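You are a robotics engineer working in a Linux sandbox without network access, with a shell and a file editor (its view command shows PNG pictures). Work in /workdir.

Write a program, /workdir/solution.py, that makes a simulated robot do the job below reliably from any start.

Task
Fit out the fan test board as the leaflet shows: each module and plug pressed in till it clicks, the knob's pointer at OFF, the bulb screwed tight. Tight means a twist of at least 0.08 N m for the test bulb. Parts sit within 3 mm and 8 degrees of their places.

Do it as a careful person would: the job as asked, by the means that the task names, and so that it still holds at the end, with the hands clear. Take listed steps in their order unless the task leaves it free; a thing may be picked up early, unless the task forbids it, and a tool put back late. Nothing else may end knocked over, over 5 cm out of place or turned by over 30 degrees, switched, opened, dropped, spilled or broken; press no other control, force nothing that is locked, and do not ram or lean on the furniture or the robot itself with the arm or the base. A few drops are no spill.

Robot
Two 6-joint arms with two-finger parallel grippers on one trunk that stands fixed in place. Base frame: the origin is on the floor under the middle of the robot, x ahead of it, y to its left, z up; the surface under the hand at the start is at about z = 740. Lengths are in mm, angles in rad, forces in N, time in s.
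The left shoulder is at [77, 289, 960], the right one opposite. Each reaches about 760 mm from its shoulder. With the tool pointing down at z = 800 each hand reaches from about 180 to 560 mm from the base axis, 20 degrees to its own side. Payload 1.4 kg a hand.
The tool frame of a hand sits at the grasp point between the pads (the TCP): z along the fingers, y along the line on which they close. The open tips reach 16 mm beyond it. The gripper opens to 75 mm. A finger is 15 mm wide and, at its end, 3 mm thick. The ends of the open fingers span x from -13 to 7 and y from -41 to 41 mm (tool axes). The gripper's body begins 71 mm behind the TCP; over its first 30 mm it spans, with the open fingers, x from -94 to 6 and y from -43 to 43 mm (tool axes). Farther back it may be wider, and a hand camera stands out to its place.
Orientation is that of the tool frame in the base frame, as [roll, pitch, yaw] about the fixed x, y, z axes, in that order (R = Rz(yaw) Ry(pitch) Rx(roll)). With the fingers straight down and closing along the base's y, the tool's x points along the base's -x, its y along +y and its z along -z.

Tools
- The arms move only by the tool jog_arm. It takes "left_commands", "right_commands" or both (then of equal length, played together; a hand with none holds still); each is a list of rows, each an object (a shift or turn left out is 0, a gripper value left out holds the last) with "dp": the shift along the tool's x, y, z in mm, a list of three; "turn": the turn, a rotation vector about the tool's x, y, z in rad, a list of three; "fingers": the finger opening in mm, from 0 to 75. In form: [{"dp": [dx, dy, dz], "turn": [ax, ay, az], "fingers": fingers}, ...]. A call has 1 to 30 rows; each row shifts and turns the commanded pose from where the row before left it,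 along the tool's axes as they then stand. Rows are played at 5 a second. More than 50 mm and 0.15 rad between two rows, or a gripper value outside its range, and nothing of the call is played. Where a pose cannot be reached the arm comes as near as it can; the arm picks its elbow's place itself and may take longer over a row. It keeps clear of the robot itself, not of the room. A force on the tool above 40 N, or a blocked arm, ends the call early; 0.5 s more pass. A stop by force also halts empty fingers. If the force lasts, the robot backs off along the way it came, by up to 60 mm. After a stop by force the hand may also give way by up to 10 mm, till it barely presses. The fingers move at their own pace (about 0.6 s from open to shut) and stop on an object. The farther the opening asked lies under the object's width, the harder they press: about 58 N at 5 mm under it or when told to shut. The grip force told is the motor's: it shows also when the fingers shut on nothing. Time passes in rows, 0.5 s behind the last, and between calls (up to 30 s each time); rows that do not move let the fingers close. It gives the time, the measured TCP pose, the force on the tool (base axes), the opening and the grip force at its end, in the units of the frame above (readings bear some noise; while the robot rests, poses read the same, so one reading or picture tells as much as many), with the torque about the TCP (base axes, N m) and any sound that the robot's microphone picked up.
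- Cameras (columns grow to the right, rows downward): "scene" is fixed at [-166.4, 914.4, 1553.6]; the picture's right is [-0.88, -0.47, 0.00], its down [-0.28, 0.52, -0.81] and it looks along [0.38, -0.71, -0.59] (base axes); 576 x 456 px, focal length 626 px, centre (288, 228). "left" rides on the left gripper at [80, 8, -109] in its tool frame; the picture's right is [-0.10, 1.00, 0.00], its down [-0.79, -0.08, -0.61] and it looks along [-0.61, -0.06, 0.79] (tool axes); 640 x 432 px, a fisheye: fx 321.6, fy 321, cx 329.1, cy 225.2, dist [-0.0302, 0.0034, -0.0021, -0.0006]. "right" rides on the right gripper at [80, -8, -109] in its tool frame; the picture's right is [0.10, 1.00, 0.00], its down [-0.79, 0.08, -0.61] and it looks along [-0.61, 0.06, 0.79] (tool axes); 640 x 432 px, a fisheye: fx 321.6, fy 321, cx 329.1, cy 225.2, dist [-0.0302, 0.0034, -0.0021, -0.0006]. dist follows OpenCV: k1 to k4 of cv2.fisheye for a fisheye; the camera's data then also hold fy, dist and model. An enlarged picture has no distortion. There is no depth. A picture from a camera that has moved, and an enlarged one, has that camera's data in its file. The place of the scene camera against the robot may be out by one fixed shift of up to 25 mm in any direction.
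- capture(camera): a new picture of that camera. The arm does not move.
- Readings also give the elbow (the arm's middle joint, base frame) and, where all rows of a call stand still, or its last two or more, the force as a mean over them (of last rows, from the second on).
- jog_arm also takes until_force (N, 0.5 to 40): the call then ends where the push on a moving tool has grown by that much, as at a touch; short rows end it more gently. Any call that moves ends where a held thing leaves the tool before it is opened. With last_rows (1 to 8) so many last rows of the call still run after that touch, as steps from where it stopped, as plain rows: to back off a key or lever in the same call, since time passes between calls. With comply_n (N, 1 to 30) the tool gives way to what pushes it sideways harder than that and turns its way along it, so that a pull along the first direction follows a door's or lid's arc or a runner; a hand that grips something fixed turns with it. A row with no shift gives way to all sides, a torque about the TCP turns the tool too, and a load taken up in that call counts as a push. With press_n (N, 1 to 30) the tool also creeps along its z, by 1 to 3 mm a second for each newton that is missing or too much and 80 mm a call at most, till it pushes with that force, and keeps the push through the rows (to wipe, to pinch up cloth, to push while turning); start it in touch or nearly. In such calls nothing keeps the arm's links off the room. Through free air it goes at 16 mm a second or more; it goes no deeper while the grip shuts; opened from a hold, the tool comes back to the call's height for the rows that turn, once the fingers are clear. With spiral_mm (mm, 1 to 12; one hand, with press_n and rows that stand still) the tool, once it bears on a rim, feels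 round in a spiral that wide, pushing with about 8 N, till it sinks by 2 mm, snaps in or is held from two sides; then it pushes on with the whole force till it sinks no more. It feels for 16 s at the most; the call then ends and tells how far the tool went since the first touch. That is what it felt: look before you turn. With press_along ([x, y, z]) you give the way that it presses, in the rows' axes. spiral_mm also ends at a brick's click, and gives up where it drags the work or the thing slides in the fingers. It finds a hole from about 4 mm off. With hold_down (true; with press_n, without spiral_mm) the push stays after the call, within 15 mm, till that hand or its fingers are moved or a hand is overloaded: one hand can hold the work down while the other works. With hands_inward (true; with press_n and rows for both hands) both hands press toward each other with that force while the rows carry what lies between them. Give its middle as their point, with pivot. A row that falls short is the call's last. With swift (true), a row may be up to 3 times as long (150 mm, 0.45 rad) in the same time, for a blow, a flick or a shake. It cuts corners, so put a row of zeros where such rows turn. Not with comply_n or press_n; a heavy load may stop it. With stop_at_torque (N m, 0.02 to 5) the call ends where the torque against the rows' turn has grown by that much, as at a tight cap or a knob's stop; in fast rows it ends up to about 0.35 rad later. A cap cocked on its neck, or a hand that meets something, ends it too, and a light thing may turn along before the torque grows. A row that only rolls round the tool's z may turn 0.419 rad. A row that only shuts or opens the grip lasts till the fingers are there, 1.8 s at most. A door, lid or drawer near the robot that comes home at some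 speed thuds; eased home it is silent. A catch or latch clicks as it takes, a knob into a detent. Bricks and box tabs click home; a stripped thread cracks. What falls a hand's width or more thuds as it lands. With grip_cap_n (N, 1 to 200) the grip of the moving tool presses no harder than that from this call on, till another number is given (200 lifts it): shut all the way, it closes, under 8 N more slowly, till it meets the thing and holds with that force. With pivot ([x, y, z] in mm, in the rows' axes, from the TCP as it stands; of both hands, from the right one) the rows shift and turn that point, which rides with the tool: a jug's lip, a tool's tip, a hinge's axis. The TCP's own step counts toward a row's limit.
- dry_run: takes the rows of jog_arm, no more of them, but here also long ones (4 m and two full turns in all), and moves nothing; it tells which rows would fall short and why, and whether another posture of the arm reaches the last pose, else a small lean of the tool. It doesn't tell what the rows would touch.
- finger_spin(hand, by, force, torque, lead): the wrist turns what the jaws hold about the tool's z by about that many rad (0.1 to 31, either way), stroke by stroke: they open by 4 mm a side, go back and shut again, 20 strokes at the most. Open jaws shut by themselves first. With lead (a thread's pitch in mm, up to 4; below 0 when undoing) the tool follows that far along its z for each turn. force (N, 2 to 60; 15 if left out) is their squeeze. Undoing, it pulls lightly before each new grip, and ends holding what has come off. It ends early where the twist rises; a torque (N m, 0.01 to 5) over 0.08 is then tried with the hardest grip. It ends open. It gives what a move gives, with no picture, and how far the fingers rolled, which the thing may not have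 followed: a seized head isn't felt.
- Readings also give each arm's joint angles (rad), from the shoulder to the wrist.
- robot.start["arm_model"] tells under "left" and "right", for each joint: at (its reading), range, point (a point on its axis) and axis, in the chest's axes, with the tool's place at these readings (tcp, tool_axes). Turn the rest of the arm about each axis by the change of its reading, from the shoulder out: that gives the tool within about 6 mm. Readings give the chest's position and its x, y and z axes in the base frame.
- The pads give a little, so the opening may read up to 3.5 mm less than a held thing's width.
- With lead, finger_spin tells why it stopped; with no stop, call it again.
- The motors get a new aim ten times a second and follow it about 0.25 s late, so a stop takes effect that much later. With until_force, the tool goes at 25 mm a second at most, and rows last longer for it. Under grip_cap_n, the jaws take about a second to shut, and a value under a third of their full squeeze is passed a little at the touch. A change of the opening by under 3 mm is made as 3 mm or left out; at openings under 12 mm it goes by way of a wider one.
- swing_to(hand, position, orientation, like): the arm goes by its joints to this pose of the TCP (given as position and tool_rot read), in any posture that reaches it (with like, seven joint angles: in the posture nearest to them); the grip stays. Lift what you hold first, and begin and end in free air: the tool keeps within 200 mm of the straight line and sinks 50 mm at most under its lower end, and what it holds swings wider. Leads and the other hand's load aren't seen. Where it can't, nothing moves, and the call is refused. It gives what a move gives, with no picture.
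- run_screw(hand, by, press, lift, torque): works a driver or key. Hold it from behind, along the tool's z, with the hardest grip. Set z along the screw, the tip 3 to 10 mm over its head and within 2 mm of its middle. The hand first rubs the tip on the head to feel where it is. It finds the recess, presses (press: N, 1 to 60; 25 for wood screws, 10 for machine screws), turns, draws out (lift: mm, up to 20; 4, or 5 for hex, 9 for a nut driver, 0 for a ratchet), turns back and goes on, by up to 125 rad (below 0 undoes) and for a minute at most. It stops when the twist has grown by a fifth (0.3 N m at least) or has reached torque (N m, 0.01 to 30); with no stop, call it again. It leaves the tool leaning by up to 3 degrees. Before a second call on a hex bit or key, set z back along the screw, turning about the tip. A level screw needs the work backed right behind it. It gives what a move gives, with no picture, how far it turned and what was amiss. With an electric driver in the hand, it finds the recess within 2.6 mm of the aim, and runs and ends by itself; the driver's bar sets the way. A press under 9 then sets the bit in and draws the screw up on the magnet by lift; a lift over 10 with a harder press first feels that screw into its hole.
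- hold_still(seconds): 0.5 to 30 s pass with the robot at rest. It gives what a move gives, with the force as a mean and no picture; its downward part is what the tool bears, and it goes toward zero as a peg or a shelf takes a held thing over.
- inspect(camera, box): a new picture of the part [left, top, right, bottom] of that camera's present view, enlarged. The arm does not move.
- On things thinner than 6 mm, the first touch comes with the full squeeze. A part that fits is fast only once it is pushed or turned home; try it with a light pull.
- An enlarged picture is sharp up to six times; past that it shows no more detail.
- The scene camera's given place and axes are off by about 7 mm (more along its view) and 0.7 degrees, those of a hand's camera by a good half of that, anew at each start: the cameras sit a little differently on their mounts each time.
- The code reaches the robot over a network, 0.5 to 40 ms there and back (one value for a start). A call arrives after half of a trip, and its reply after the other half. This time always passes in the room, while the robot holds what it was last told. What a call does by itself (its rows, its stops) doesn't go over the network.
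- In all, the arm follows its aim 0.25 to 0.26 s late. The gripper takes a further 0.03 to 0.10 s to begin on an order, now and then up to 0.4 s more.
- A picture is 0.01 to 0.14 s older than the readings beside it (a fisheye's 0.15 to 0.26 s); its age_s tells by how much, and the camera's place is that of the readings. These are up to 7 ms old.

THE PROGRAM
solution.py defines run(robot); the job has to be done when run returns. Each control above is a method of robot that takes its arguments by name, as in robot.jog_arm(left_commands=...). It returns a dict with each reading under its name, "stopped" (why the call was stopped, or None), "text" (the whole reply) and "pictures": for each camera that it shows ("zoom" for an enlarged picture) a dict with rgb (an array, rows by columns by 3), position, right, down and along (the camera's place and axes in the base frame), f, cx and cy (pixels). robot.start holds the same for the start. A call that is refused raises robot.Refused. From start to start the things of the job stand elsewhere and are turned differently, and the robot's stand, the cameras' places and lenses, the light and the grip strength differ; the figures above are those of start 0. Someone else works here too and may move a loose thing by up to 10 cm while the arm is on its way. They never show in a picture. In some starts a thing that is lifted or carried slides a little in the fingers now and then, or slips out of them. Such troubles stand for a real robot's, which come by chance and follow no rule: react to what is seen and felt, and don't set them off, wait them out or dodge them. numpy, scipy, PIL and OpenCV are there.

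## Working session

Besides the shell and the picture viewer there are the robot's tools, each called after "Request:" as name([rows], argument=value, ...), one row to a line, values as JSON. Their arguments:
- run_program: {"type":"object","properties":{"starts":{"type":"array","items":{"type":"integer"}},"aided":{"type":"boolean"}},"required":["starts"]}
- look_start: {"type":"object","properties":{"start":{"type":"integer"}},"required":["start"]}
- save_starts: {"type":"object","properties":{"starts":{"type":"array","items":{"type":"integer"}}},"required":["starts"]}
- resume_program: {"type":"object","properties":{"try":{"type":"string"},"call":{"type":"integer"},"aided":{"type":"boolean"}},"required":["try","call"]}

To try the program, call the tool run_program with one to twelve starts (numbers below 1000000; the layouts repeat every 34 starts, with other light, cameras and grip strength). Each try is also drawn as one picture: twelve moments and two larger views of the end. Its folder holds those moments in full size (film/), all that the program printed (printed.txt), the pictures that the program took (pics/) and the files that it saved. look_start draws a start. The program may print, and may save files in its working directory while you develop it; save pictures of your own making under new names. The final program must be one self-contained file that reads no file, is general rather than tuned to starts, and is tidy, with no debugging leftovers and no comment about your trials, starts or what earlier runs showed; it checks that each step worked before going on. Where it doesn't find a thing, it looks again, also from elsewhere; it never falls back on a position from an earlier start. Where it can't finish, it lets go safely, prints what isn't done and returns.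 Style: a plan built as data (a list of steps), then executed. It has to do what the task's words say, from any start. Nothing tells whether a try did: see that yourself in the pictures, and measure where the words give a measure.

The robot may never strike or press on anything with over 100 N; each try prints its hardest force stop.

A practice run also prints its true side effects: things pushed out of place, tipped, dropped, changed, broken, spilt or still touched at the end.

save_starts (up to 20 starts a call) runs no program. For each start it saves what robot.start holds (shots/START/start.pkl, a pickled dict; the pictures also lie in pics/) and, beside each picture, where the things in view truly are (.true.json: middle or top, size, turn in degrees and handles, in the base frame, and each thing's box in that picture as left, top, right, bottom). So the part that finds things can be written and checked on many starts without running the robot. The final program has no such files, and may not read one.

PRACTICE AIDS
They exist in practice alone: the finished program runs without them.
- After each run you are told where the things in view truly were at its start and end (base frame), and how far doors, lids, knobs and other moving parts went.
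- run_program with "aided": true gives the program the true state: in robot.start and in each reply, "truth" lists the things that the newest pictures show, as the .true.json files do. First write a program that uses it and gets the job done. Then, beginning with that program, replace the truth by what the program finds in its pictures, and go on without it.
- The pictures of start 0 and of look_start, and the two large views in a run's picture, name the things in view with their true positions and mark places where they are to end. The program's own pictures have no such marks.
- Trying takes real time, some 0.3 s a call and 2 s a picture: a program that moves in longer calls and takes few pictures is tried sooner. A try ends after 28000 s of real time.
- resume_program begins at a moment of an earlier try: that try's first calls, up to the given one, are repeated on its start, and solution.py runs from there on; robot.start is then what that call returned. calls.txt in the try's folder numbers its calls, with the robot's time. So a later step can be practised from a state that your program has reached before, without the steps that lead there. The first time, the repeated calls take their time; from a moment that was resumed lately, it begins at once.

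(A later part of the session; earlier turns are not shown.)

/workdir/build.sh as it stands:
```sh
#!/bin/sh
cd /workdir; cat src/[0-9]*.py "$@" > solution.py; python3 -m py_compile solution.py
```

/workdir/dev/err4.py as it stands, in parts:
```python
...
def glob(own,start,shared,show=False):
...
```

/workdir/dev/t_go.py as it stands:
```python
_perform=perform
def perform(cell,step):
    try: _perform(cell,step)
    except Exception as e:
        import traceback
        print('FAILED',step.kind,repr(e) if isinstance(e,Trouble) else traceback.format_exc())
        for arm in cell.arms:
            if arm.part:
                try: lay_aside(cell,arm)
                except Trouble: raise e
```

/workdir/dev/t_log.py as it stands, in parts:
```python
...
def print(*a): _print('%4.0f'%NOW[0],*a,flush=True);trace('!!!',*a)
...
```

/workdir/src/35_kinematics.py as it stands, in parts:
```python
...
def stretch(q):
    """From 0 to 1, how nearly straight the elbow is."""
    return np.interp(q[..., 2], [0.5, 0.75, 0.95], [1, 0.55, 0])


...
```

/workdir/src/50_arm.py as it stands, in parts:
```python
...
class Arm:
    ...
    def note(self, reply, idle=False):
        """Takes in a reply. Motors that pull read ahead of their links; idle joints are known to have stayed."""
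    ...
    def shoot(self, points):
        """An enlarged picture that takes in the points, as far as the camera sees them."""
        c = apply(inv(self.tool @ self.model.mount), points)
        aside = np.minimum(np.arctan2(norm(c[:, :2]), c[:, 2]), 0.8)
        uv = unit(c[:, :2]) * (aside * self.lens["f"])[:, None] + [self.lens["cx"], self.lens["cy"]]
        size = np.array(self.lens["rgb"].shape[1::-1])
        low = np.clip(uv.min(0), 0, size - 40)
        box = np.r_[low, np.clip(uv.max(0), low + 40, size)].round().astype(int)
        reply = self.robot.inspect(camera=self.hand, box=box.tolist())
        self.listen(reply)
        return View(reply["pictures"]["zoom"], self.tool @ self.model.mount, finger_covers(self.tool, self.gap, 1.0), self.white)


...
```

View /workdir/tmp/m.png

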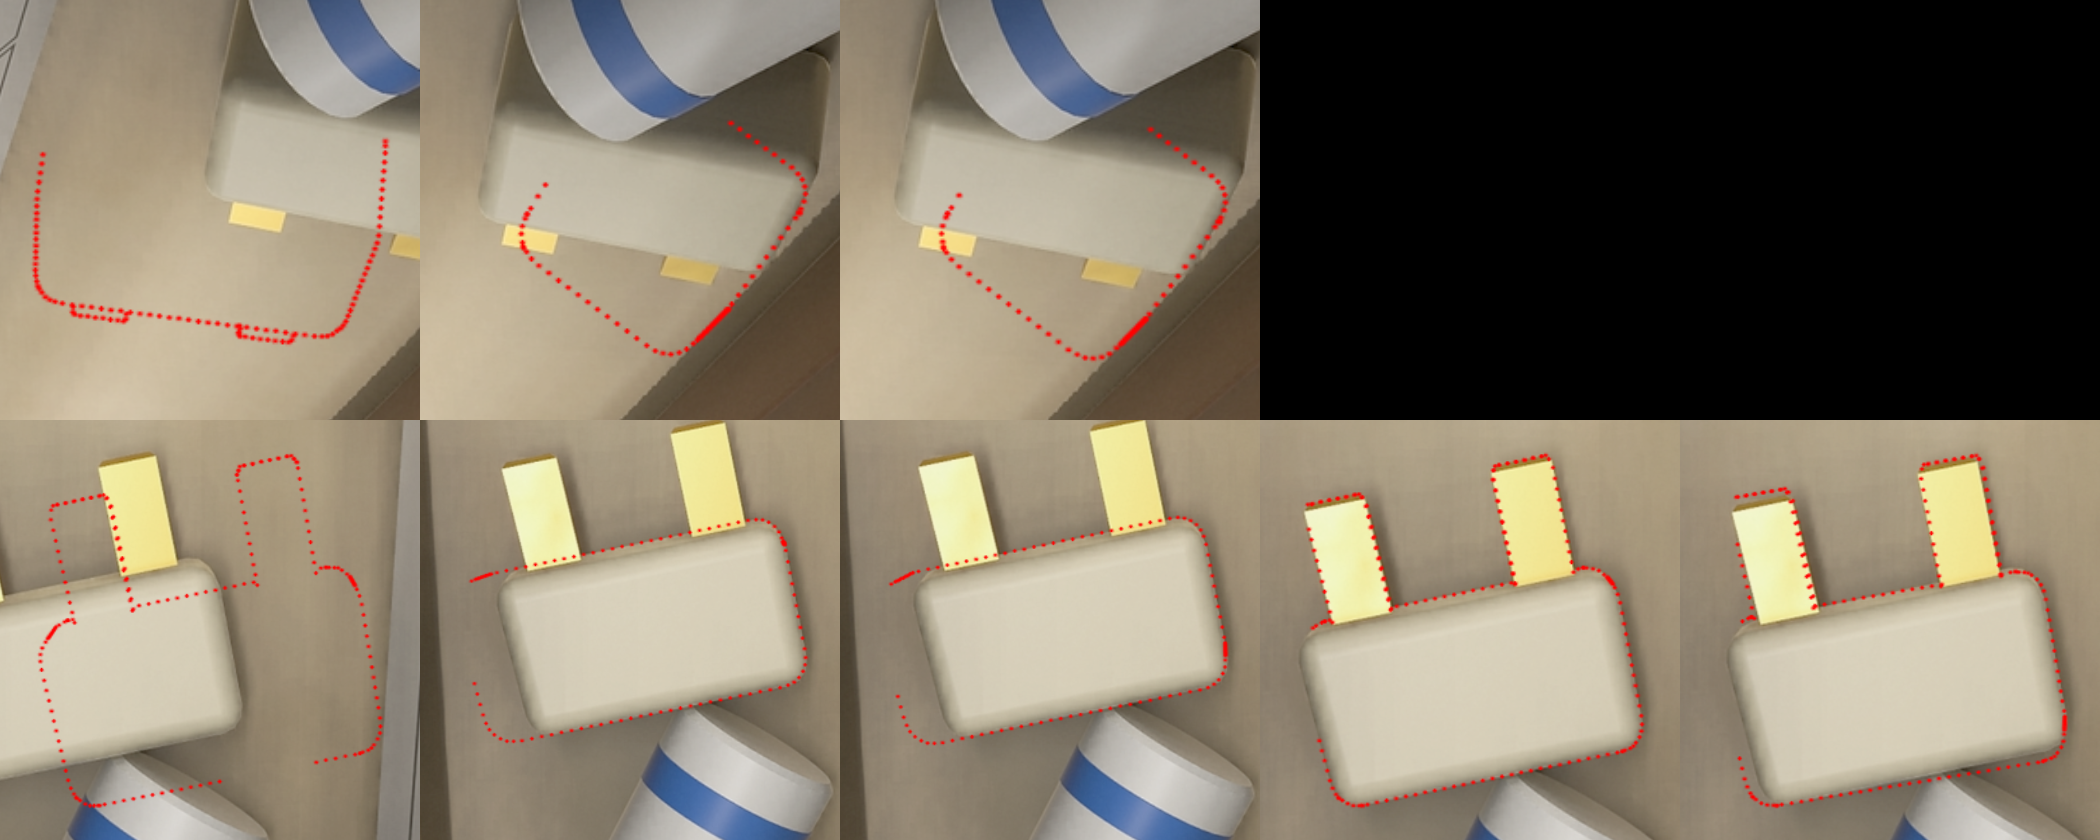

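```bash
cd /workdir; cat > dev/_e.py <<'EOF'
from dev.ed import *
sub("src/50_arm.py", '''        """An enlarged picture that takes in the points, as far as the camera sees them."""
''', '''        """An enlarged picture that takes in the points, as far as the camera sees them. A nearly straight arm is slow to come to rest."""
        if stretch(self.q) > 0.15:
            self.note(self.robot.hold_still(seconds=1))
''')
EOF
python3 -m dev._e; ./snap.sh before_035; ./build.sh dev/t_log.py dev/t_go.py
```

```text
(no output)
```

Request:
run_program(starts=[20,21,22,23,24,25,26,27,28,29])

```text
start 20: the program ran to its end; ended at 1473 s after 889 calls; force stops 0; side effects: none; picture: runs/035_start20/film.png
truly, at the start (base frame, mm): bulb holder middle [607.0, 255.0, 763.0], turned -6.0 degrees; capacitor socket middle [398.0, 314.0, 753.0], turned -147.0 degrees; two-pin socket middle [382.0, -408.0, 753.0], turned -102.0 degrees; three-pin socket middle [342.0, 220.0, 753.0], turned 164.0 degrees; main switch middle [309.0, 114.0, 755.0], turned 76.0 degrees; fuse base middle [514.0, 255.0, 753.0], turned -5.0 degrees; pilot lamp middle [367.0, -232.0, 756.0], turned -124.0 degrees; rocker switch middle [399.0, 144.0, 755.0], turned 148.0 degrees; rocker switch middle [366.0, 1.0, 755.0], turned 73.0 degrees; rocker switch middle [393.0, 75.0, 755.0], turned 46.0 degrees; fan regulator middle [445.0, 238.0, 759.0], turned -179.0 degrees; test bulb middle [658.0, -322.0, 776.0], turned -81.0 degrees; fuse carrier middle [481.0, -424.0, 749.0], turned -130.0 degrees; regulator knob middle [397.0, -115.0, 749.0], turned -113.0 degrees; test capacitor middle [319.0, -199.0, 752.0], turned -121.0 degrees; test capacitor middle [626.0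, -93.0, 752.0], turned -95.0 degrees
truly, at the end (base frame, mm): bulb holder middle [561.0, 132.0, 787.0], turned -90.0 degrees; capacitor socket middle [561.0, 52.0, 778.0], turned -90.0 degrees; two-pin socket middle [561.0, -24.0, 778.0], turned -90.0 degrees; three-pin socket middle [561.0, -88.0, 778.0], turned -90.0 degrees; main switch middle [491.0, 144.0, 780.0], turned 90.0 degrees; fuse base middle [491.0, 108.0, 778.0], turned -90.0 degrees; pilot lamp middle [491.0, 72.0, 780.0], turned -90.0 degrees; rocker switch middle [491.0, -30.0, 779.0], turned 90.0 degrees; rocker switch middle [491.0, 32.0, 779.0], turned 90.0 degrees; rocker switch middle [491.0, 1.0, 779.0], turned -90.0 degrees; fan regulator middle [491.0, -88.0, 783.0], turned -90.0 degrees; test bulb middle [561.0, 132.0, 828.0], turned -17.0 degrees; fuse carrier middle [491.0, 108.0, 795.0], turned -90.0 degrees; regulator knob middle [491.0, -88.0, 801.0], turned -90.0 degrees; test capacitor middle [561.0, 71.0, 807.0], turned -90.0 degrees; test capacitor middle [561.0, 33.0, 807.0], turned -90.0 degrees
1468 All parts are fitted.
1474 cpu 62 rss 334 clicks 17

start 21: the program ran to its end; ended at 1402 s after 817 calls; force stops 0; side effects: none; picture: runs/035_start21/film.png
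truly, at the start (base frame, mm): bulb holder middle [505.0, 184.0, 763.0], turned 174.0 degrees; capacitor socket middle [262.0, 215.0, 753.0], turned 4.0 degrees; two-pin socket middle [216.0, -353.0, 753.0], turned -89.0 degrees; three-pin socket middle [525.0, 110.0, 753.0], turned 71.0 degrees; main switch middle [219.0, -192.0, 755.0], turned 150.0 degrees; fuse base middle [417.0, 157.0, 753.0], turned -5.0 degrees; pilot lamp middle [314.0, -308.0, 756.0], turned 164.0 degrees; rocker switch middle [205.0, 66.0, 755.0], turned -2.0 degrees; rocker switch middle [292.0, -49.0, 755.0], turned 81.0 degrees; rocker switch middle [215.0, -266.0, 755.0], turned -127.0 degrees; fan regulator middle [272.0, 74.0, 759.0], turned 15.0 degrees; test bulb middle [600.0, -362.0, 776.0], turned -51.0 degrees; fuse carrier middle [327.0, -398.0, 749.0], turned -164.0 degrees; regulator knob middle [283.0, -426.0, 749.0], turned -78.0 degrees; test capacitor middle [232.0, -432.0, 752.0], turned 3.0 degrees; test capacitor middle [211.0, -109.0, 752.0], turned -153.0 degrees
truly, at the end (base frame, mm): bulb holder middle [461.0, 32.0, 787.0], turned 90.0 degrees; capacitor socket middle [461.0, -48.0, 778.0], turned 90.0 degrees; two-pin socket middle [461.0, -124.0, 778.0], turned -89.0 degrees; three-pin socket middle [461.0, -188.0, 778.0], turned -90.0 degrees; main switch middle [391.0, 44.0, 779.0], turned 90.0 degrees; fuse base middle [391.0, 8.0, 778.0], turned -90.0 degrees; pilot lamp middle [391.0, -28.0, 780.0], turned -90.0 degrees; rocker switch middle [391.0, -68.0, 780.0], turned -90.0 degrees; rocker switch middle [391.0, -130.0, 779.0], turned 90.0 degrees; rocker switch middle [391.0, -99.0, 779.0], turned -90.0 degrees; fan regulator middle [391.0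, -188.0, 783.0], turned -90.0 degrees; test bulb middle [461.0, 32.0, 828.0], turned -54.0 degrees; fuse carrier middle [391.0, 8.0, 795.0], turned 90.0 degrees; regulator knob middle [391.0, -188.0, 801.0], turned -89.0 degrees; test capacitor middle [461.0, -67.0, 807.0], turned 90.0 degrees; test capacitor middle [461.0, -29.0, 807.0], turned -90.0 degrees
 275 two-pin socket: the right arm was stopped: it can't go there
 286 two-pin socket: the right arm was stopped: it can't go there
 971 bulb: the fingers can't get round the bulb
1047 fuse carrier: no clear way
1397 All parts are fitted.
1402 cpu 46 rss 336 clicks 17

start 22: the program ran to its end; ended at 2015 s after 1153 calls; force stops 0; side effects: none; picture: runs/035_start22/film.png
truly, at the start (base frame, mm): bulb holder middle [592.0, 339.0, 763.0], turned -53.0 degrees; capacitor socket middle [377.0, 207.0, 753.0], turned -62.0 degrees; two-pin socket middle [454.0, -236.0, 753.0], turned -101.0 degrees; three-pin socket middle [679.0, 161.0, 753.0], turned -92.0 degrees; main switch middle [454.0, 142.0, 755.0], turned -110.0 degrees; fuse base middle [437.0, -159.0, 753.0], turned 94.0 degrees; pilot lamp middle [461.0, -85.0, 756.0], turned 149.0 degrees; rocker switch middle [394.0, -84.0, 755.0], turned -84.0 degrees; rocker switch middle [684.0, 253.0, 755.0], turned -176.0 degrees; rocker switch middle [371.0, 24.0, 755.0], turned -12.0 degrees; fan regulator middle [463.0, 284.0, 759.0], turned -17.0 degrees; test bulb middle [691.0, -244.0, 776.0], turned 49.0 degrees; fuse carrier middle [514.0, -316.0, 749.0], turned 47.0 degrees; regulator knob middle [543.0, -395.0, 749.0], turned 30.0 degrees; test capacitor middle [363.0, -245.0, 752.0], turned -157.0 degrees;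 test capacitor middle [520.0, -107.0, 758.0], turned 90.0 degrees
truly, at the end (base frame, mm): bulb holder middle [611.0, 182.0, 787.0], turned -90.0 degrees; capacitor socket middle [611.0, 102.0, 778.0], turned -90.0 degrees; two-pin socket middle [611.0, 26.0, 778.0], turned -90.0 degrees; three-pin socket middle [611.0, -38.0, 778.0], turned -90.0 degrees; main switch middle [541.0, 194.0, 779.0], turned -90.0 degrees; fuse base middle [541.0, 158.0, 778.0], turned 90.0 degrees; pilot lamp middle [541.0, 122.0, 780.0], turned 90.0 degrees; rocker switch middle [541.0, 51.0, 779.0], turned -90.0 degrees; rocker switch middle [541.0, 20.0, 780.0], turned 90.0 degrees; rocker switch middle [541.0, 82.0, 779.0], turned 90.0 degrees; fan regulator middle [541.0, -38.0, 783.0], turned -90.0 degrees; test bulb middle [611.0, 182.0, 828.0], turned -179.0 degrees; fuse carrier middle [541.0, 158.0, 795.0], turned -90.0 degrees; regulator knob middle [541.0, -38.0, 801.0], turned -95.0 degrees; test capacitor middle [611.0, 121.0, 807.0], turned -90.0 degrees; test capacitor middle [611.0, 83.0, 807.0], turned -90.0 degrees
 226 capacitor socket: the fingers can't get round the capacitor socket
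1192 fuse carrier: no clear way
1413 capacitor: the capacitor sits otherwise in the fingers
1433 capacitor: the capacitor sits otherwise in the fingers
1453 capacitor: the capacitor sits otherwise in the fingers
1472 capacitor: the right arm was stopped: stopped in row 4 (right hand): the held thing left the tool; the commanded pose is now the measured one
1718 capacitor: the capacitor sits otherwise in the fingers
1771 capacitor: the capacitor isn't where it was
2010 All parts are fitted.
2016 cpu 95 rss 492 clicks 17

start 23: the program ran to its end; ended at 1770 s after 1042 calls; force stops 0; side effects: none; picture: runs/035_start23/film.png
truly, at the start (base frame, mm): bulb holder middle [465.0, 283.0, 763.0], turned -61.0 degrees; capacitor socket middle [661.0, 282.0, 753.0], turned 150.0 degrees; two-pin socket middle [397.0, -377.0, 753.0], turned 93.0 degrees; three-pin socket middle [388.0, 223.0, 753.0], turned 169.0 degrees; main switch middle [535.0, 179.0, 755.0], turned -127.0 degrees; fuse base middle [370.0, -43.0, 753.0], turned 175.0 degrees; pilot lamp middle [360.0, -138.0, 756.0], turned 111.0 degrees; rocker switch middle [363.0, 132.0, 755.0], turned 104.0 degrees; rocker switch middle [628.0, -13.0, 755.0], turned 143.0 degrees; rocker switch middle [312.0, -350.0, 755.0], turned 134.0 degrees; fan regulator middle [375.0, 293.0, 759.0], turned -98.0 degrees; test bulb middle [643.0, -345.0, 776.0], turned -147.0 degrees; fuse carrier middle [473.0, -198.0, 749.0], turned -35.0 degrees; regulator knob middle [370.0, -302.0, 749.0], turned -33.0 degrees; test capacitor middle [429.0, -112.0, 752.0], turned -87.0 degrees; test capacitor middle [633.0, -418.0, 752.0], turned -97.0 degrees
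truly, at the end (base frame, mm): bulb holder middle [561.0, 82.0, 787.0], turned -90.0 degrees; capacitor socket middle [561.0, 2.0, 778.0], turned 90.0 degrees; two-pin socket middle [561.0, -74.0, 778.0], turned 90.0 degrees; three-pin socket middle [561.0, -138.0, 778.0], turned -90.0 degrees; main switch middle [491.0, 94.0, 779.0], turned -90.0 degrees; fuse base middle [491.0, 58.0, 778.0], turned 90.0 degrees; pilot lamp middle [491.0, 22.0, 780.0], turned 90.0 degrees; rocker switch middle [491.0, -49.0, 779.0], turned 90.0 degrees; rocker switch middle [491.0, -80.0, 779.0], turned 90.0 degrees; rocker switch middle [491.0, -18.0, 779.0], turned 90.0 degrees; fan regulator middle [491.0, -138.0, 783.0], turned -90.0 degrees; test bulb middle [561.0, 82.0, 828.0], turned -100.0 degrees; fuse carrier middle [491.0, 58.0, 795.0], turned 90.0 degrees; regulator knob middle [491.0, -138.0, 801.0], turned -89.0 degrees; test capacitor middle [561.0, 21.0, 807.0], turned 90.0 degrees; test capacitor middle [561.0, -17.0, 807.0], turned -90.0 degrees
 661 rocker switch: the fingers can't get round the rocker switch
 980 bulb: the fingers can't get round the bulb
1103 bulb: the fingers can't get round the bulb
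1319 capacitor: the right arm was stopped: stopped in row 6 (right hand): the held thing left the tool; the commanded pose is now the measured one
1764 All parts are fitted.
1770 cpu 135 rss 391 clicks 17

start 24: the program ran to its end; ended at 1411 s after 836 calls; force stops 0; side effects: none; picture: runs/035_start24/film.png
truly, at the start (base frame, mm): bulb holder middle [693.0, 209.0, 763.0], turned -125.0 degrees; capacitor socket middle [499.0, 208.0, 753.0], turned -171.0 degrees; two-pin socket middle [359.0, -288.0, 753.0], turned -52.0 degrees; three-pin socket middle [342.0, 77.0, 753.0], turned -135.0 degrees; main switch middle [287.0, -183.0, 755.0], turned 14.0 degrees; fuse base middle [562.0, 127.0, 753.0], turned -29.0 degrees; pilot lamp middle [249.0, -270.0, 756.0], turned 132.0 degrees; rocker switch middle [422.0, 129.0, 755.0], turned 136.0 degrees; rocker switch middle [253.0, 50.0, 755.0], turned 51.0 degrees; rocker switch middle [287.0, -423.0, 755.0], turned -153.0 degrees; fan regulator middle [398.0, 249.0, 759.0], turned -58.0 degrees; test bulb middle [369.0, -222.0, 776.0], turned 3.0 degrees; fuse carrier middle [316.0, -72.0, 749.0], turned 174.0 degrees; regulator knob middle [340.0, -380.0, 749.0], turned -108.0 degrees; test capacitor middle [368.0, -457.0, 752.0], turned -143.0 degrees; test capacitor middle [496.0, -515.0, 752.0], turned -13.0 degrees
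truly, at the end (base frame, mm): bulb holder middle [511.0, 32.0, 787.0], turned -91.0 degrees; capacitor socket middle [511.0, -48.0, 778.0], turned 90.0 degrees; two-pin socket middle [511.0, -124.0, 778.0], turned -90.0 degrees; three-pin socket middle [511.0, -188.0, 778.0], turned -90.0 degrees; main switch middle [441.0, 44.0, 779.0], turned -90.0 degrees; fuse base middle [441.0, 8.0, 778.0], turned -90.0 degrees; pilot lamp middle [441.0, -28.0, 780.0], turned -90.0 degrees; rocker switch middle [441.0, -130.0, 779.0], turned 91.0 degrees; rocker switch middle [441.0, -68.0, 779.0], turned 90.0 degrees; rocker switch middle [441.0, -99.0, 779.0], turned -90.0 degrees; fan regulator middle [441.0, -188.0, 783.0], turned -90.0 degrees; test bulb middle [511.0, 32.0, 828.0], turned -5.0 degrees; fuse carrier middle [441.0, 8.0, 795.0], turned 90.0 degrees; regulator knob middle [441.0, -188.0, 801.0], turned -89.0 degrees; test capacitor middle [511.0, -29.0, 807.0], turned 90.0 degrees; test capacitor middle [511.0, -67.0, 807.0], turned -90.0 degrees
1407 All parts are fitted.
1411 cpu 44 rss 390 clicks 17

start 25: the program ran to its end; ended at 1648 s after 959 calls; force stops 0; side effects: none; picture: runs/035_start25/film.png
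truly, at the start (base frame, mm): bulb holder middle [493.0, 327.0, 763.0], turned -32.0 degrees; capacitor socket middle [606.0, 333.0, 753.0], turned -154.0 degrees; two-pin socket middle [386.0, -13.0, 753.0], turned 147.0 degrees; three-pin socket middle [372.0, 383.0, 753.0], turned 146.0 degrees; main switch middle [331.0, 297.0, 755.0], turned 168.0 degrees; fuse base middle [614.0, 174.0, 753.0], turned -1.0 degrees; pilot lamp middle [408.0, -289.0, 756.0], turned 49.0 degrees; rocker switch middle [410.0, 307.0, 755.0], turned 29.0 degrees; rocker switch middle [348.0, -71.0, 755.0], turned -84.0 degrees; rocker switch middle [416.0, -89.0, 755.0], turned 23.0 degrees; fan regulator middle [383.0, 192.0, 759.0], turned -142.0 degrees; test bulb middle [622.0, -36.0, 776.0], turned 135.0 degrees; fuse carrier middle [516.0, -344.0, 749.0], turned -142.0 degrees; regulator knob middle [416.0, -179.0, 749.0], turned -46.0 degrees; test capacitor middle [405.0, 116.0, 752.0], turned -93.0 degrees; test capacitor middle [666.0, -196.0, 752.0], turned 134.0 degrees
truly, at the end (base frame, mm): bulb holder middle [561.0, 182.0, 787.0], turned -91.0 degrees; capacitor socket middle [561.0, 102.0, 778.0], turned 90.0 degrees; two-pin socket middle [561.0, 26.0, 778.0], turned 90.0 degrees; three-pin socket middle [561.0, -38.0, 778.0], turned -90.0 degrees; main switch middle [491.0, 194.0, 779.0], turned 90.0 degrees; fuse base middle [491.0, 158.0, 778.0], turned -90.0 degrees; pilot lamp middle [491.0, 122.0, 780.0], turned 90.0 degrees; rocker switch middle [491.0, 51.0, 779.0], turned -90.0 degrees; rocker switch middle [491.0, 82.0, 780.0], turned -90.0 degrees; rocker switch middle [491.0, 20.0, 779.0], turned 90.0 degrees; fan regulator middle [491.0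, -38.0, 783.0], turned -90.0 degrees; test bulb middle [561.0, 182.0, 828.0], turned 130.0 degrees; fuse carrier middle [491.0, 158.0, 795.0], turned 90.0 degrees; regulator knob middle [491.0, -38.0, 801.0], turned -92.0 degrees; test capacitor middle [561.0, 121.0, 807.0], turned -90.0 degrees; test capacitor middle [561.0, 83.0, 807.0], turned -90.0 degrees
 284 two-pin socket: the two-pin socket isn't where it was
1035 bulb: the fingers can't get round the bulb
1643 All parts are fitted.
1648 cpu 73 rss 349 clicks 17

start 26: the program ran to its end; ended at 1981 s after 1057 calls; force stops 0; side effects: none; picture: runs/035_start26/film.png
truly, at the start (base frame, mm): bulb holder middle [746.0, 287.0, 763.0], turned 74.0 degrees; capacitor socket middle [500.0, 288.0, 753.0], turned 15.0 degrees; two-pin socket middle [376.0, -373.0, 753.0], turned -118.0 degrees; three-pin socket middle [393.0, 205.0, 753.0], turned -143.0 degrees; main switch middle [347.0, -58.0, 755.0], turned -32.0 degrees; fuse base middle [395.0, -161.0, 753.0], turned -38.0 degrees; pilot lamp middle [386.0, -237.0, 756.0], turned 156.0 degrees; rocker switch middle [440.0, -52.0, 755.0], turned 28.0 degrees; rocker switch middle [590.0, 205.0, 755.0], turned 15.0 degrees; rocker switch middle [675.0, -2.0, 755.0], turned -50.0 degrees; fan regulator middle [480.0, 205.0, 759.0], turned 49.0 degrees; test bulb middle [746.0, -261.0, 776.0], turned -31.0 degrees; fuse carrier middle [457.0, 10.0, 749.0], turned -31.0 degrees; regulator knob middle [394.0, -473.0, 749.0], turned -36.0 degrees; test capacitor middle [696.0, -398.0, 752.0], turned -121.0 degrees; test capacitor middle [576.0, -220.0, 752.0], turned 79.0 degrees
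truly, at the end (base frame, mm): bulb holder middle [611.0, 82.0, 787.0], turned 89.0 degrees; capacitor socket middle [611.0, 2.0, 778.0], turned -90.0 degrees; two-pin socket middle [611.0, -74.0, 778.0], turned -90.0 degrees; three-pin socket middle [611.0, -138.0, 778.0], turned -90.0 degrees; main switch middle [541.0, 94.0, 779.0], turned 90.0 degrees; fuse base middle [541.0, 58.0, 778.0], turned -90.0 degrees; pilot lamp middle [541.0, 22.0, 780.0], turned -90.0 degrees; rocker switch middle [541.0, -49.0, 779.0], turned 90.0 degrees; rocker switch middle [541.0, -80.0, 779.0], turned -90.0 degrees; rocker switch middle [541.0, -18.0, 779.0], turned -90.0 degrees; fan regulator middle [541.0, -138.0, 783.0], turned -90.0 degrees; test bulb middle [611.0, 82.0, 828.0], turned -26.0 degrees; fuse carrier middle [541.0, 58.0, 795.0], turned -90.0 degrees; regulator knob middle [541.0, -138.0, 801.0], turned -84.0 degrees; test capacitor middle [611.0, -17.0, 807.0], turned -90.0 degrees; test capacitor middle [611.0, 21.0, 807.0], turned -90.0 degrees
 392 bulb holder: the fingers missed the rocker switch
 544 bulb holder: the fingers can't get round the bulb holder
 637 capacitor socket: the left arm was stopped: stopped in row 8 (left hand): the held thing left the tool; the commanded pose is now the measured one
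1768 capacitor: the right arm was stopped: stopped in row 7 (right hand): the held thing left the tool; the commanded pose is now the measured one
1976 All parts are fitted.
1981 cpu 336 rss 404 clicks 17

start 27: the program ran to its end; ended at 1535 s after 922 calls; force stops 0; side effects: none; picture: runs/035_start27/film.png
truly, at the start (base frame, mm): bulb holder middle [530.0, 359.0, 763.0], turned 59.0 degrees; capacitor socket middle [394.0, 273.0, 753.0], turned -79.0 degrees; two-pin socket middle [386.0, -96.0, 753.0], turned -98.0 degrees; three-pin socket middle [415.0, 402.0, 753.0], turned -165.0 degrees; main switch middle [358.0, -13.0, 755.0], turned -5.0 degrees; fuse base middle [287.0, 252.0, 753.0], turned 154.0 degrees; pilot lamp middle [345.0, -167.0, 756.0], turned -174.0 degrees; rocker switch middle [289.0, 44.0, 755.0], turned -136.0 degrees; rocker switch middle [338.0, -257.0, 755.0], turned 100.0 degrees; rocker switch middle [288.0, -176.0, 755.0], turned -115.0 degrees; fan regulator middle [358.0, 162.0, 759.0], turned -25.0 degrees; test bulb middle [684.0, -291.0, 776.0], turned -102.0 degrees; fuse carrier middle [423.0, -359.0, 749.0], turned -137.0 degrees; regulator knob middle [329.0, -343.0, 749.0], turned 122.0 degrees; test capacitor middle [491.0, -363.0, 752.0], turned -54.0 degrees; test capacitor middle [598.0, -250.0, 752.0], turned -124.0 degrees
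truly, at the end (base frame, mm): bulb holder middle [511.0, 182.0, 787.0], turned 90.0 degrees; capacitor socket middle [511.0, 102.0, 778.0], turned -90.0 degrees; two-pin socket middle [511.0, 26.0, 778.0], turned -90.0 degrees; three-pin socket middle [511.0, -38.0, 778.0], turned -90.0 degrees; main switch middle [441.0, 194.0, 779.0], turned -90.0 degrees; fuse base middle [441.0, 158.0, 778.0], turned 90.0 degrees; pilot lamp middle [441.0, 122.0, 780.0], turned -90.0 degrees; rocker switch middle [441.0, 51.0, 779.0], turned 90.0 degrees; rocker switch middle [441.0, 20.0, 779.0], turned -90.0 degrees; rocker switch middle [441.0, 82.0, 779.0], turned -90.0 degrees; fan regulator middle [441.0, -38.0, 783.0], turned -90.0 degrees; test bulb middle [511.0, 182.0, 828.0], turned -62.0 degrees; fuse carrier middle [441.0, 158.0, 795.0], turned 90.0 degrees; regulator knob middle [441.0, -38.0, 801.0], turned -90.0 degrees; test capacitor middle [511.0, 121.0, 807.0], turned -90.0 degrees; test capacitor middle [511.0, 83.0, 807.0], turned 90.0 degrees
1311 capacitor: the fingers can't get round the capacitor
1530 All parts are fitted.
1535 cpu 58 rss 386 clicks 17

start 28: the program ran to its end; ended at 1549 s after 937 calls; force stops 0; side effects: none; picture: runs/035_start28/film.png
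truly, at the start (base frame, mm): bulb holder middle [328.0, 225.0, 763.0], turned 151.0 degrees; capacitor socket middle [725.0, 360.0, 753.0], turned 158.0 degrees; two-pin socket middle [327.0, -37.0, 753.0], turned 3.0 degrees; three-pin socket middle [407.0, 378.0, 753.0], turned 3.0 degrees; main switch middle [408.0, 306.0, 755.0], turned 26.0 degrees; fuse base middle [618.0, 359.0, 753.0], turned -25.0 degrees; pilot lamp middle [382.0, -309.0, 756.0], turned -93.0 degrees; rocker switch middle [414.0, -61.0, 755.0], turned -92.0 degrees; rocker switch middle [634.0, 74.0, 755.0], turned -1.0 degrees; rocker switch middle [341.0, 73.0, 755.0], turned 63.0 degrees; fan regulator middle [609.0, 256.0, 759.0], turned 87.0 degrees; test bulb middle [654.0, -199.0, 759.0], turned -64.0 degrees; fuse carrier middle [422.0, 91.0, 749.0], turned -107.0 degrees; regulator knob middle [407.0, -8.0, 749.0], turned -31.0 degrees; test capacitor middle [462.0, -365.0, 752.0], turned 29.0 degrees; test capacitor middle [410.0, -197.0, 752.0], turned -92.0 degrees
truly, at the end (base frame, mm): bulb holder middle [561.0, 182.0, 787.0], turned 90.0 degrees; capacitor socket middle [561.0, 102.0, 778.0], turned -90.0 degrees; two-pin socket middle [561.0, 26.0, 778.0], turned 90.0 degrees; three-pin socket middle [561.0, -38.0, 778.0], turned -90.0 degrees; main switch middle [491.0, 194.0, 779.0], turned 90.0 degrees; fuse base middle [491.0, 158.0, 778.0], turned -90.0 degrees; pilot lamp middle [491.0, 122.0, 780.0], turned 90.0 degrees; rocker switch middle [491.0, 51.0, 779.0], turned -90.0 degrees; rocker switch middle [491.0, 20.0, 779.0], turned -90.0 degrees; rocker switch middle [491.0, 82.0, 779.0], turned 90.0 degrees; fan regulator middle [491.0, -38.0, 783.0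], turned -90.0 degrees; test bulb middle [561.0, 182.0, 828.0], turned -78.0 degrees; fuse carrier middle [491.0, 158.0, 795.0], turned -90.0 degrees; regulator knob middle [491.0, -38.0, 801.0], turned -92.0 degrees; test capacitor middle [561.0, 83.0, 807.0], turned -90.0 degrees; test capacitor middle [561.0, 121.0, 807.0], turned 90.0 degrees
 471 fuse base: the fingers can't get round the fuse base
1544 All parts are fitted.
1549 cpu 70 rss 410 clicks 17

start 29: the program ran to its end; ended at 1512 s after 893 calls; force stops 0; side effects: none; picture: runs/035_start29/film.png
truly, at the start (base frame, mm): bulb holder middle [538.0, 337.0, 763.0], turned -129.0 degrees; capacitor socket middle [304.0, 373.0, 753.0], turned -163.0 degrees; two-pin socket middle [288.0, -196.0, 753.0], turned 61.0 degrees; three-pin socket middle [326.0, 201.0, 753.0], turned -164.0 degrees; main switch middle [272.0, -300.0, 755.0], turned -91.0 degrees; fuse base middle [417.0, 275.0, 753.0], turned -138.0 degrees; pilot lamp middle [296.0, -125.0, 756.0], turned 74.0 degrees; rocker switch middle [321.0, 19.0, 755.0], turned -38.0 degrees; rocker switch middle [298.0, -44.0, 755.0], turned -77.0 degrees; rocker switch middle [357.0, -287.0, 755.0], turned -99.0 degrees; fan regulator middle [422.0, 363.0, 759.0], turned -128.0 degrees; test bulb middle [667.0, -236.0, 776.0], turned 101.0 degrees; fuse carrier middle [579.0, 130.0, 749.0], turned 67.0 degrees; regulator knob middle [361.0, -215.0, 749.0], turned 156.0 degrees; test capacitor middle [476.0, -312.0, 752.0], turned 108.0 degrees; test capacitor middle [376.0, -121.0, 752.0], turned -162.0 degrees
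truly, at the end (base frame, mm): bulb holder middle [511.0, 182.0, 787.0], turned 90.0 degrees; capacitor socket middle [511.0, 102.0, 778.0], turned 90.0 degrees; two-pin socket middle [511.0, 26.0, 778.0], turned 90.0 degrees; three-pin socket middle [511.0, -38.0, 778.0], turned -90.0 degrees; main switch middle [441.0, 194.0, 780.0], turned -90.0 degrees; fuse base middle [441.0, 158.0, 778.0], turned -90.0 degrees; pilot lamp middle [441.0, 122.0, 780.0], turned 90.0 degrees; rocker switch middle [441.0, 51.0, 779.0], turned -90.0 degrees; rocker switch middle [441.0, 82.0, 779.0], turned -90.0 degrees; rocker switch middle [441.0, 20.0, 779.0], turned -90.0 degrees; fan regulator middle [441.0, -38.0, 783.0], turned -90.0 degrees; test bulb middle [511.0, 182.0, 828.0], turned 111.0 degrees; fuse carrier middle [441.0, 158.0, 795.0], turned 90.0 degrees; regulator knob middle [441.0, -38.0, 801.0], turned -90.0 degrees; test capacitor middle [511.0, 83.0, 807.0], turned 90.0 degrees; test capacitor middle [511.0, 121.0, 807.0], turned -90.0 degrees
 183 bulb holder: the bulb holder isn't where it was
1507 All parts are fitted.
1512 cpu 67 rss 345 clicks 17
```

```bash
cd /workdir
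ls runs/035_start20/film | tail -5; python3 -c "
import cv2
im=cv2.imread('/workdir/runs/035_start20/film.png');print(im.shape)"; cat dev/s7.py | head -30
```

```text
07_720s.png
08_847s.png
09_1047s.png
10_1224s.png
11_1473s.png
(1000, 1280, 3)
import sys,re,glob,numpy as np
for f in sorted(glob.glob('/workdir/runs/%s_start*/trace.txt'%sys.argv[1])):
    step='';prev='';out=[]
    for l in open(f):
        if '=====' in l: step=l.split('===== ')[1].strip()
        m=re.search(r'held ([\d.]+) shown ([\d.]+) \[(.*)\]',l)
        if m:
            x=np.array(m[3].split(),float);first='at grip' in prev
            if (np.linalg.norm(x[:3])>(5 if first else 2.5) or (np.linalg.norm(x[3:])>(12 if first else 5) and step not in('capacitor','knob','bulb'))) or float(m[1])<.52: out.append('   %s %s %s'%(step,'1st' if first else '',re.sub(' +',' ',l.strip())))
        elif 'HEARD' in l or '!!!' in l and 'cpu' not in l and 'All parts' not in l and 'no way to take' not in l and 'go there' not in l or 'missed' in l: out.append('   %s %s'%(step,re.sub(' +',' ',l.strip())[:110]))
        if not re.search('reg |vantage',l): prev=l
    print(f.split('/')[-2]);print('\n'.join(out))
```

View /workdir/runs/035_start26/film.png

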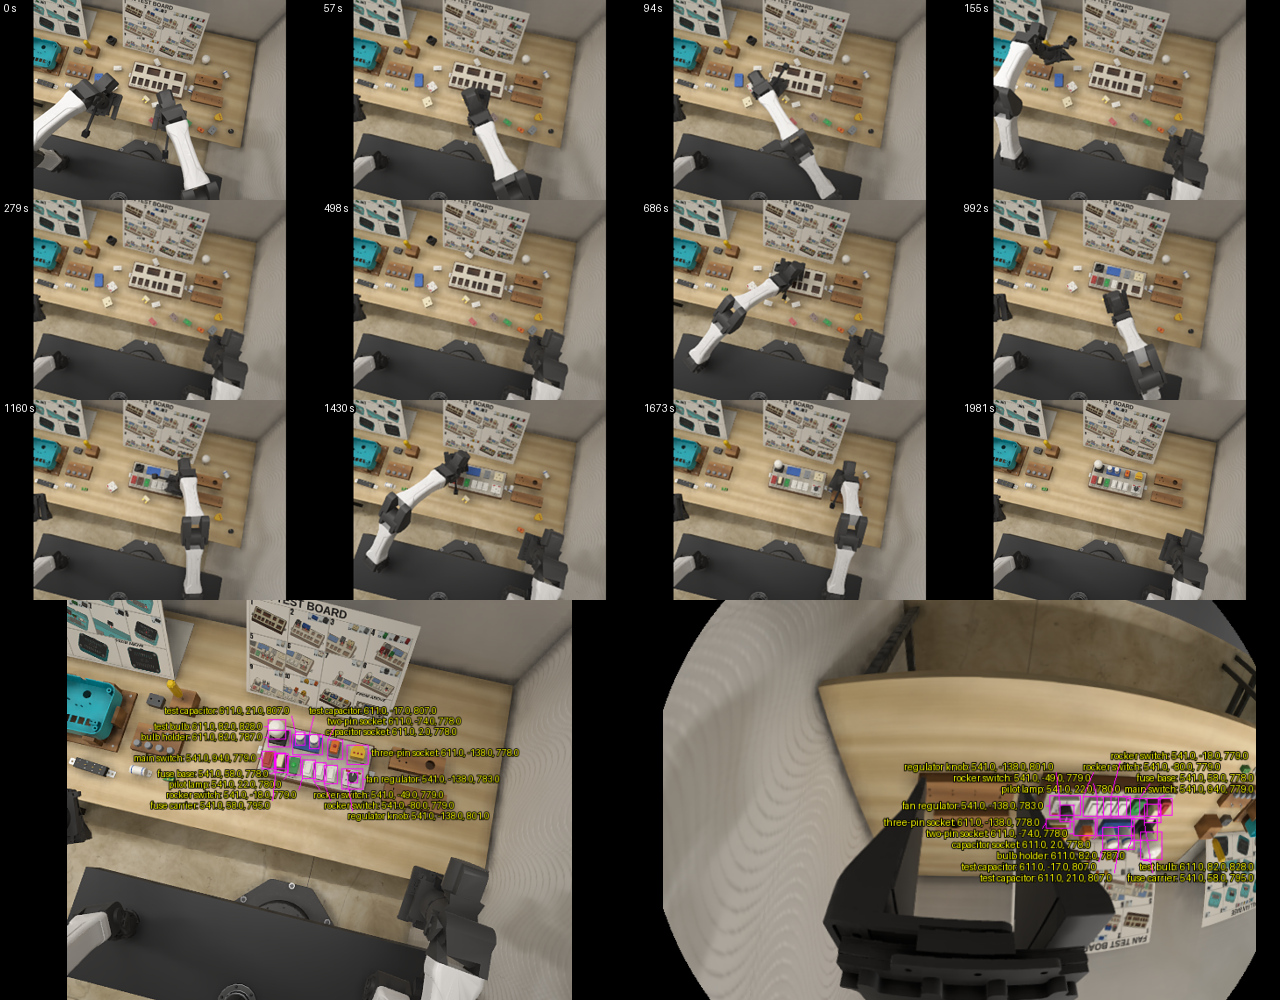

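```bash
cd /workdir; cat > dev/e1.py <<'EOF'
"""end views of a run, cropped on the board"""
import sys,glob,cv2,numpy as np
ims=[]
for d in sorted(glob.glob('/workdir/runs/%s_start*'%sys.argv[1]),key=lambda d:int(d.split('start')[-1])):
    im=cv2.imread(sorted(glob.glob(d+'/film/*.png'))[-1]);f=im.astype(float)
    blue=((f[...,0]>f[...,2]+45)&(f[...,0]>f[...,1]+25)).astype(np.float32);v,u=np.unravel_index(cv2.blur(blue,(21,11)).argmax(),blue.shape)
    M=np.float32([[3,0,190-3*u],[0,3,110-3*v]]);c=cv2.warpAffine(im,M,(460,280),flags=cv2.INTER_CUBIC)
    cv2.putText(c,d.split('start')[-1],(5,25),0,.8,(0,0,255),2);ims.append(c)
while len(ims)%4: ims.append(0*ims[0])
cv2.imwrite('/workdir/tmp/m.png',np.vstack([np.hstack(ims[k:k+4]) for k in range(0,len(ims),4)]))
EOF
python3 -m dev.e1 035; for k in 20 21 22 23 24 25 26 27 28 29; do echo -n "$k: "; awk '/===== neon/{p=1} p&&/ F |=====|in seat/' runs/035_start$k/trace.txt | awk '/=====/{if(l)printf "%s | ",l;next}{l=$0}END{print l}' | tr -s ' '; done
```

```text
20: 1417 F 13 [ 0.1 -0.2 0.2 -0.1 -0.2 0. ] 0 | 1464 F 20 [-0.2 -0.1 0.8 -0.3 -0.1 0. ] 0 
21: 1352 F 20 [-0.3 -0. -0.3 0.1 0. 0.1] 0 | 1393 F 20 [ 0.2 -0.9 1.3 -0.2 -0. 0. ] 0 
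22: 1921 F 20 [ 0.4 -1.4 0.3 0.1 -0.1 -0.1] 0 | 2006 F 20 [ 0.2 0.9 0.8 -0.7 -0.4 0.1] 0 
23: 1618 F 20 [-0. -0.5 -1.4 -0.2 0.3 0.1] 0 | 1755 F 20 [ 0.8 -1.9 -0.3 0. -0. -0.1] 0 
24: 1368 F 20 [-0.4 1.4 0.1 -0.4 -0.1 0.3] 0 | 1403 F 20 [-0.3 0.1 0.1 0.1 0.1 -0.2] 0 
25: 1554 F 20 [-0. 0.2 0.2 0. -0.1 0. ] 0 | 1639 F 20 [-1.3 0.6 0. -0.2 0. 0.2] 0 
26: 1901 F 20 [-0.7 2. -0.1 0.1 0. 0.1] 0 | 1972 F 20 [-0.4 2.3 -0.1 -0.1 0.1 0.2] 0 
27: 1479 F 20 [-1. -0.4 0.6 0.1 -0.1 -0.4] 0 | 1525 F 20 [ 0.3 -0.6 1.4 0.2 -0. -0.2] 0 
28: 1493 F 20 [ 1.6 -0.8 -0.1 0.1 -0.2 0. ] 0 | 1540 F 20 [ 0.3 -0.6 0.4 0. -0.1 -0.1] 0 
29: 1427 F 20 [ 1.2 -1.9 0.1 -0.1 0.2 0. ] 0 | 1503 F 20 [-0.5 -0.4 0.9 0.1 0.1 0.1] 0 
```

View /workdir/tmp/m.png

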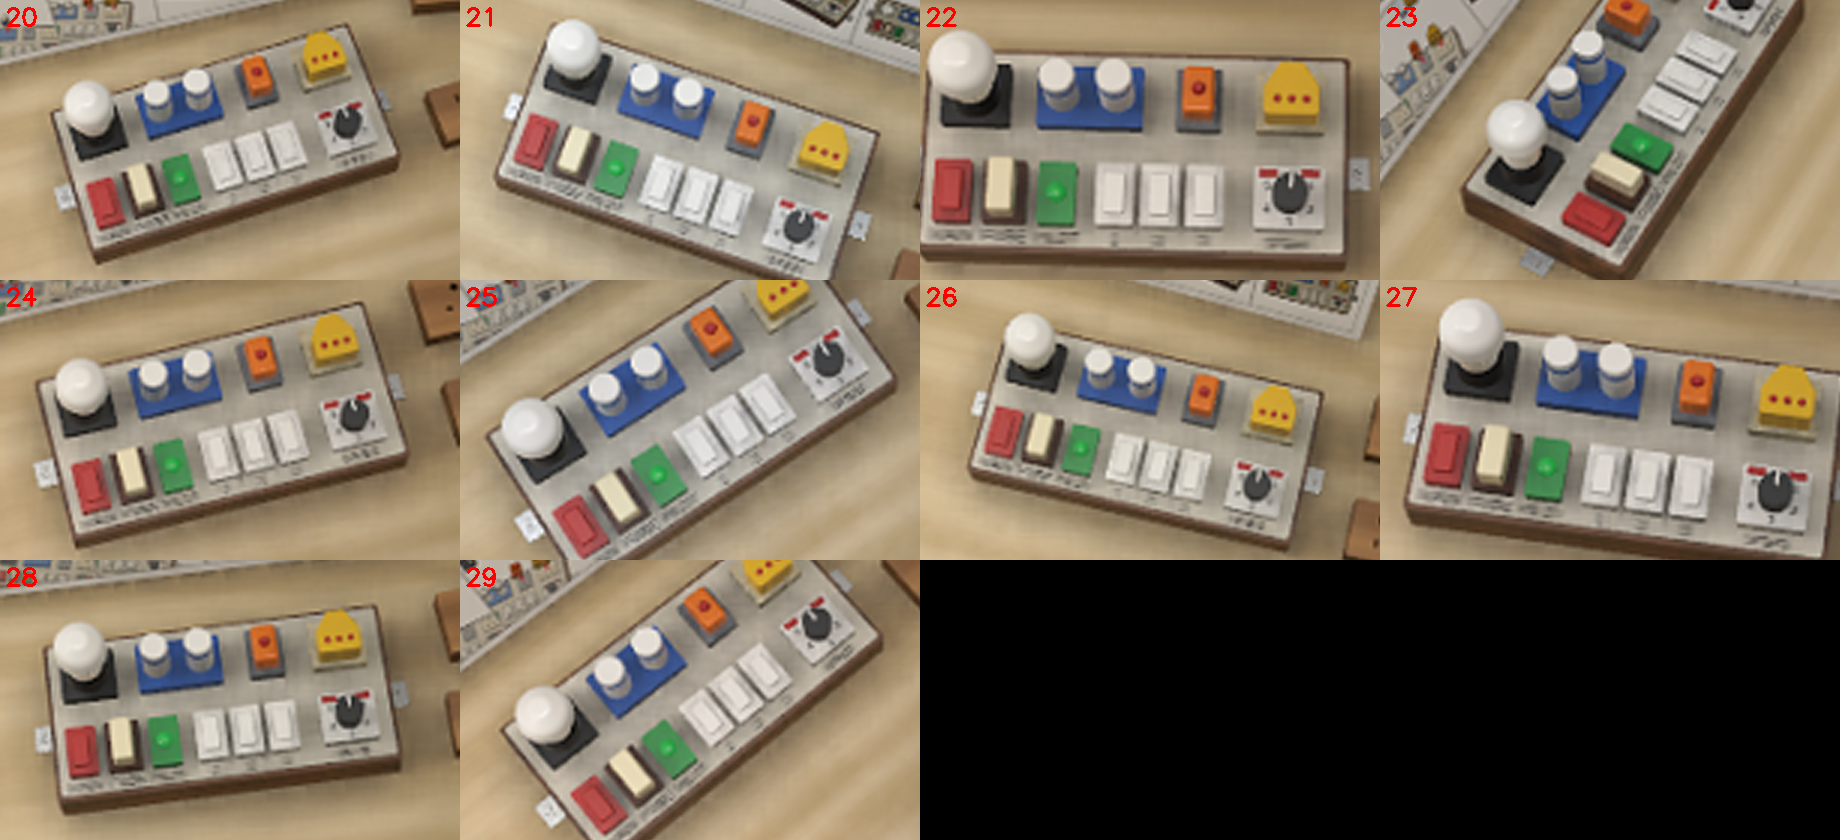

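```bash
cd /workdir; python3 -m dev.s7 035 | grep -v " missed \[" | cut -c1-150
```

```text
035_start20
035_start21
   bulb 757 HEARD pop
   bulb 971 !!! bulb: the fingers can't get round the bulb
   fuse carrier 1047 !!! fuse carrier: no clear way
035_start22
   bulb holder  186 held 0.67 shown 0.86 [ 2. 0.1 3.6 0.1 -0.2 0.3] SLID
   capacitor socket 226 !!! capacitor socket: the fingers can't get round the capacitor socket
   fuse carrier 1192 !!! fuse carrier: no clear way
   capacitor  1359 held 0.52 shown 0.83 [-4.3 0.6 6.2 3.1 -7.1 0.6]
   capacitor  1366 held 0.66 shown 0.81 [ 2.2 -0.2 -2.8 -103.3 6.2 -45.4]
   capacitor  1413 held 0.48 shown 0.84 [ 4.9 -1.5 2.4 -8.4 -0.2 -3.7] SLID
   capacitor 1413 !!! capacitor: the capacitor sits otherwise in the fingers
   capacitor  1424 held 0.72 shown 0.88 [-4.9 1.4 -2.4 2.9 0.3 2.5] SLID
   capacitor  1433 held 0.65 shown 0.85 [ 8.2 -0.7 3.4 -1.5 -0.8 -1.3] SLID
   capacitor 1433 !!! capacitor: the capacitor sits otherwise in the fingers
   capacitor  1444 held 0.72 shown 0.87 [-8.2 0.6 -3.2 2.8 1. 1.6] SLID
   capacitor  1453 held 0.59 shown 0.85 [ 6.6 -1.4 2.6 -4.9 -0.7 -2.4] SLID
   capacitor 1453 !!! capacitor: the capacitor sits otherwise in the fingers
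   capacitor 1472 !!! capacitor: the right arm was stopped: stopped in row 4 (right hand): the held thing left the tool; th
   capacitor  1718 held 0.56 shown 0.80 [ 6.7 -1. 1.7 2.4 -0.8 -1.2] SLID
   capacitor 1718 !!! capacitor: the capacitor sits otherwise in the fingers
   capacitor  1729 held 0.74 shown 0.86 [-6.7 1. -1.6 -2.4 0.9 1.5] SLID
   capacitor 1771 !!! capacitor: the capacitor isn't where it was
035_start23
   rocker switch 661 !!! rocker switch: the fingers can't get round the rocker switch
   bulb 980 !!! bulb: the fingers can't get round the bulb
   bulb 1103 !!! bulb: the fingers can't get round the bulb
   capacitor 1319 !!! capacitor: the right arm was stopped: stopped in row 6 (right hand): the held thing left the tool; th
   capacitor 1st 1491 held 0.60 shown 0.82 [-6.8 0.3 2.9 -4.3 23.7 3.6]
   capacitor  1496 held 0.77 shown 0.91 [-2.2 -0.3 -4.6 2.4 19.1 -5.6] SLID
035_start24
   bulb 913 HEARD pop
035_start25
   two-pin socket 284 !!! two-pin socket: the two-pin socket isn't where it was
   bulb 1035 !!! bulb: the fingers can't get round the bulb
   bulb 1065 HEARD pop
035_start26
   bulb holder 392 !!! bulb holder: the fingers missed the rocker switch
   bulb holder 544 !!! bulb holder: the fingers can't get round the bulb holder
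   capacitor socket 637 !!! capacitor socket: the left arm was stopped: stopped in row 8 (left hand): the held thing left the tool
   bulb 1493 HEARD pop
   bulb 1519 HEARD pop
   capacitor 1768 !!! capacitor: the right arm was stopped: stopped in row 7 (right hand): the held thing left the tool; th
035_start27
   capacitor 1311 !!! capacitor: the fingers can't get round the capacitor
035_start28
   fuse base 471 !!! fuse base: the fingers can't get round the fuse base
035_start29
   bulb holder 183 !!! bulb holder: the bulb holder isn't where it was
```

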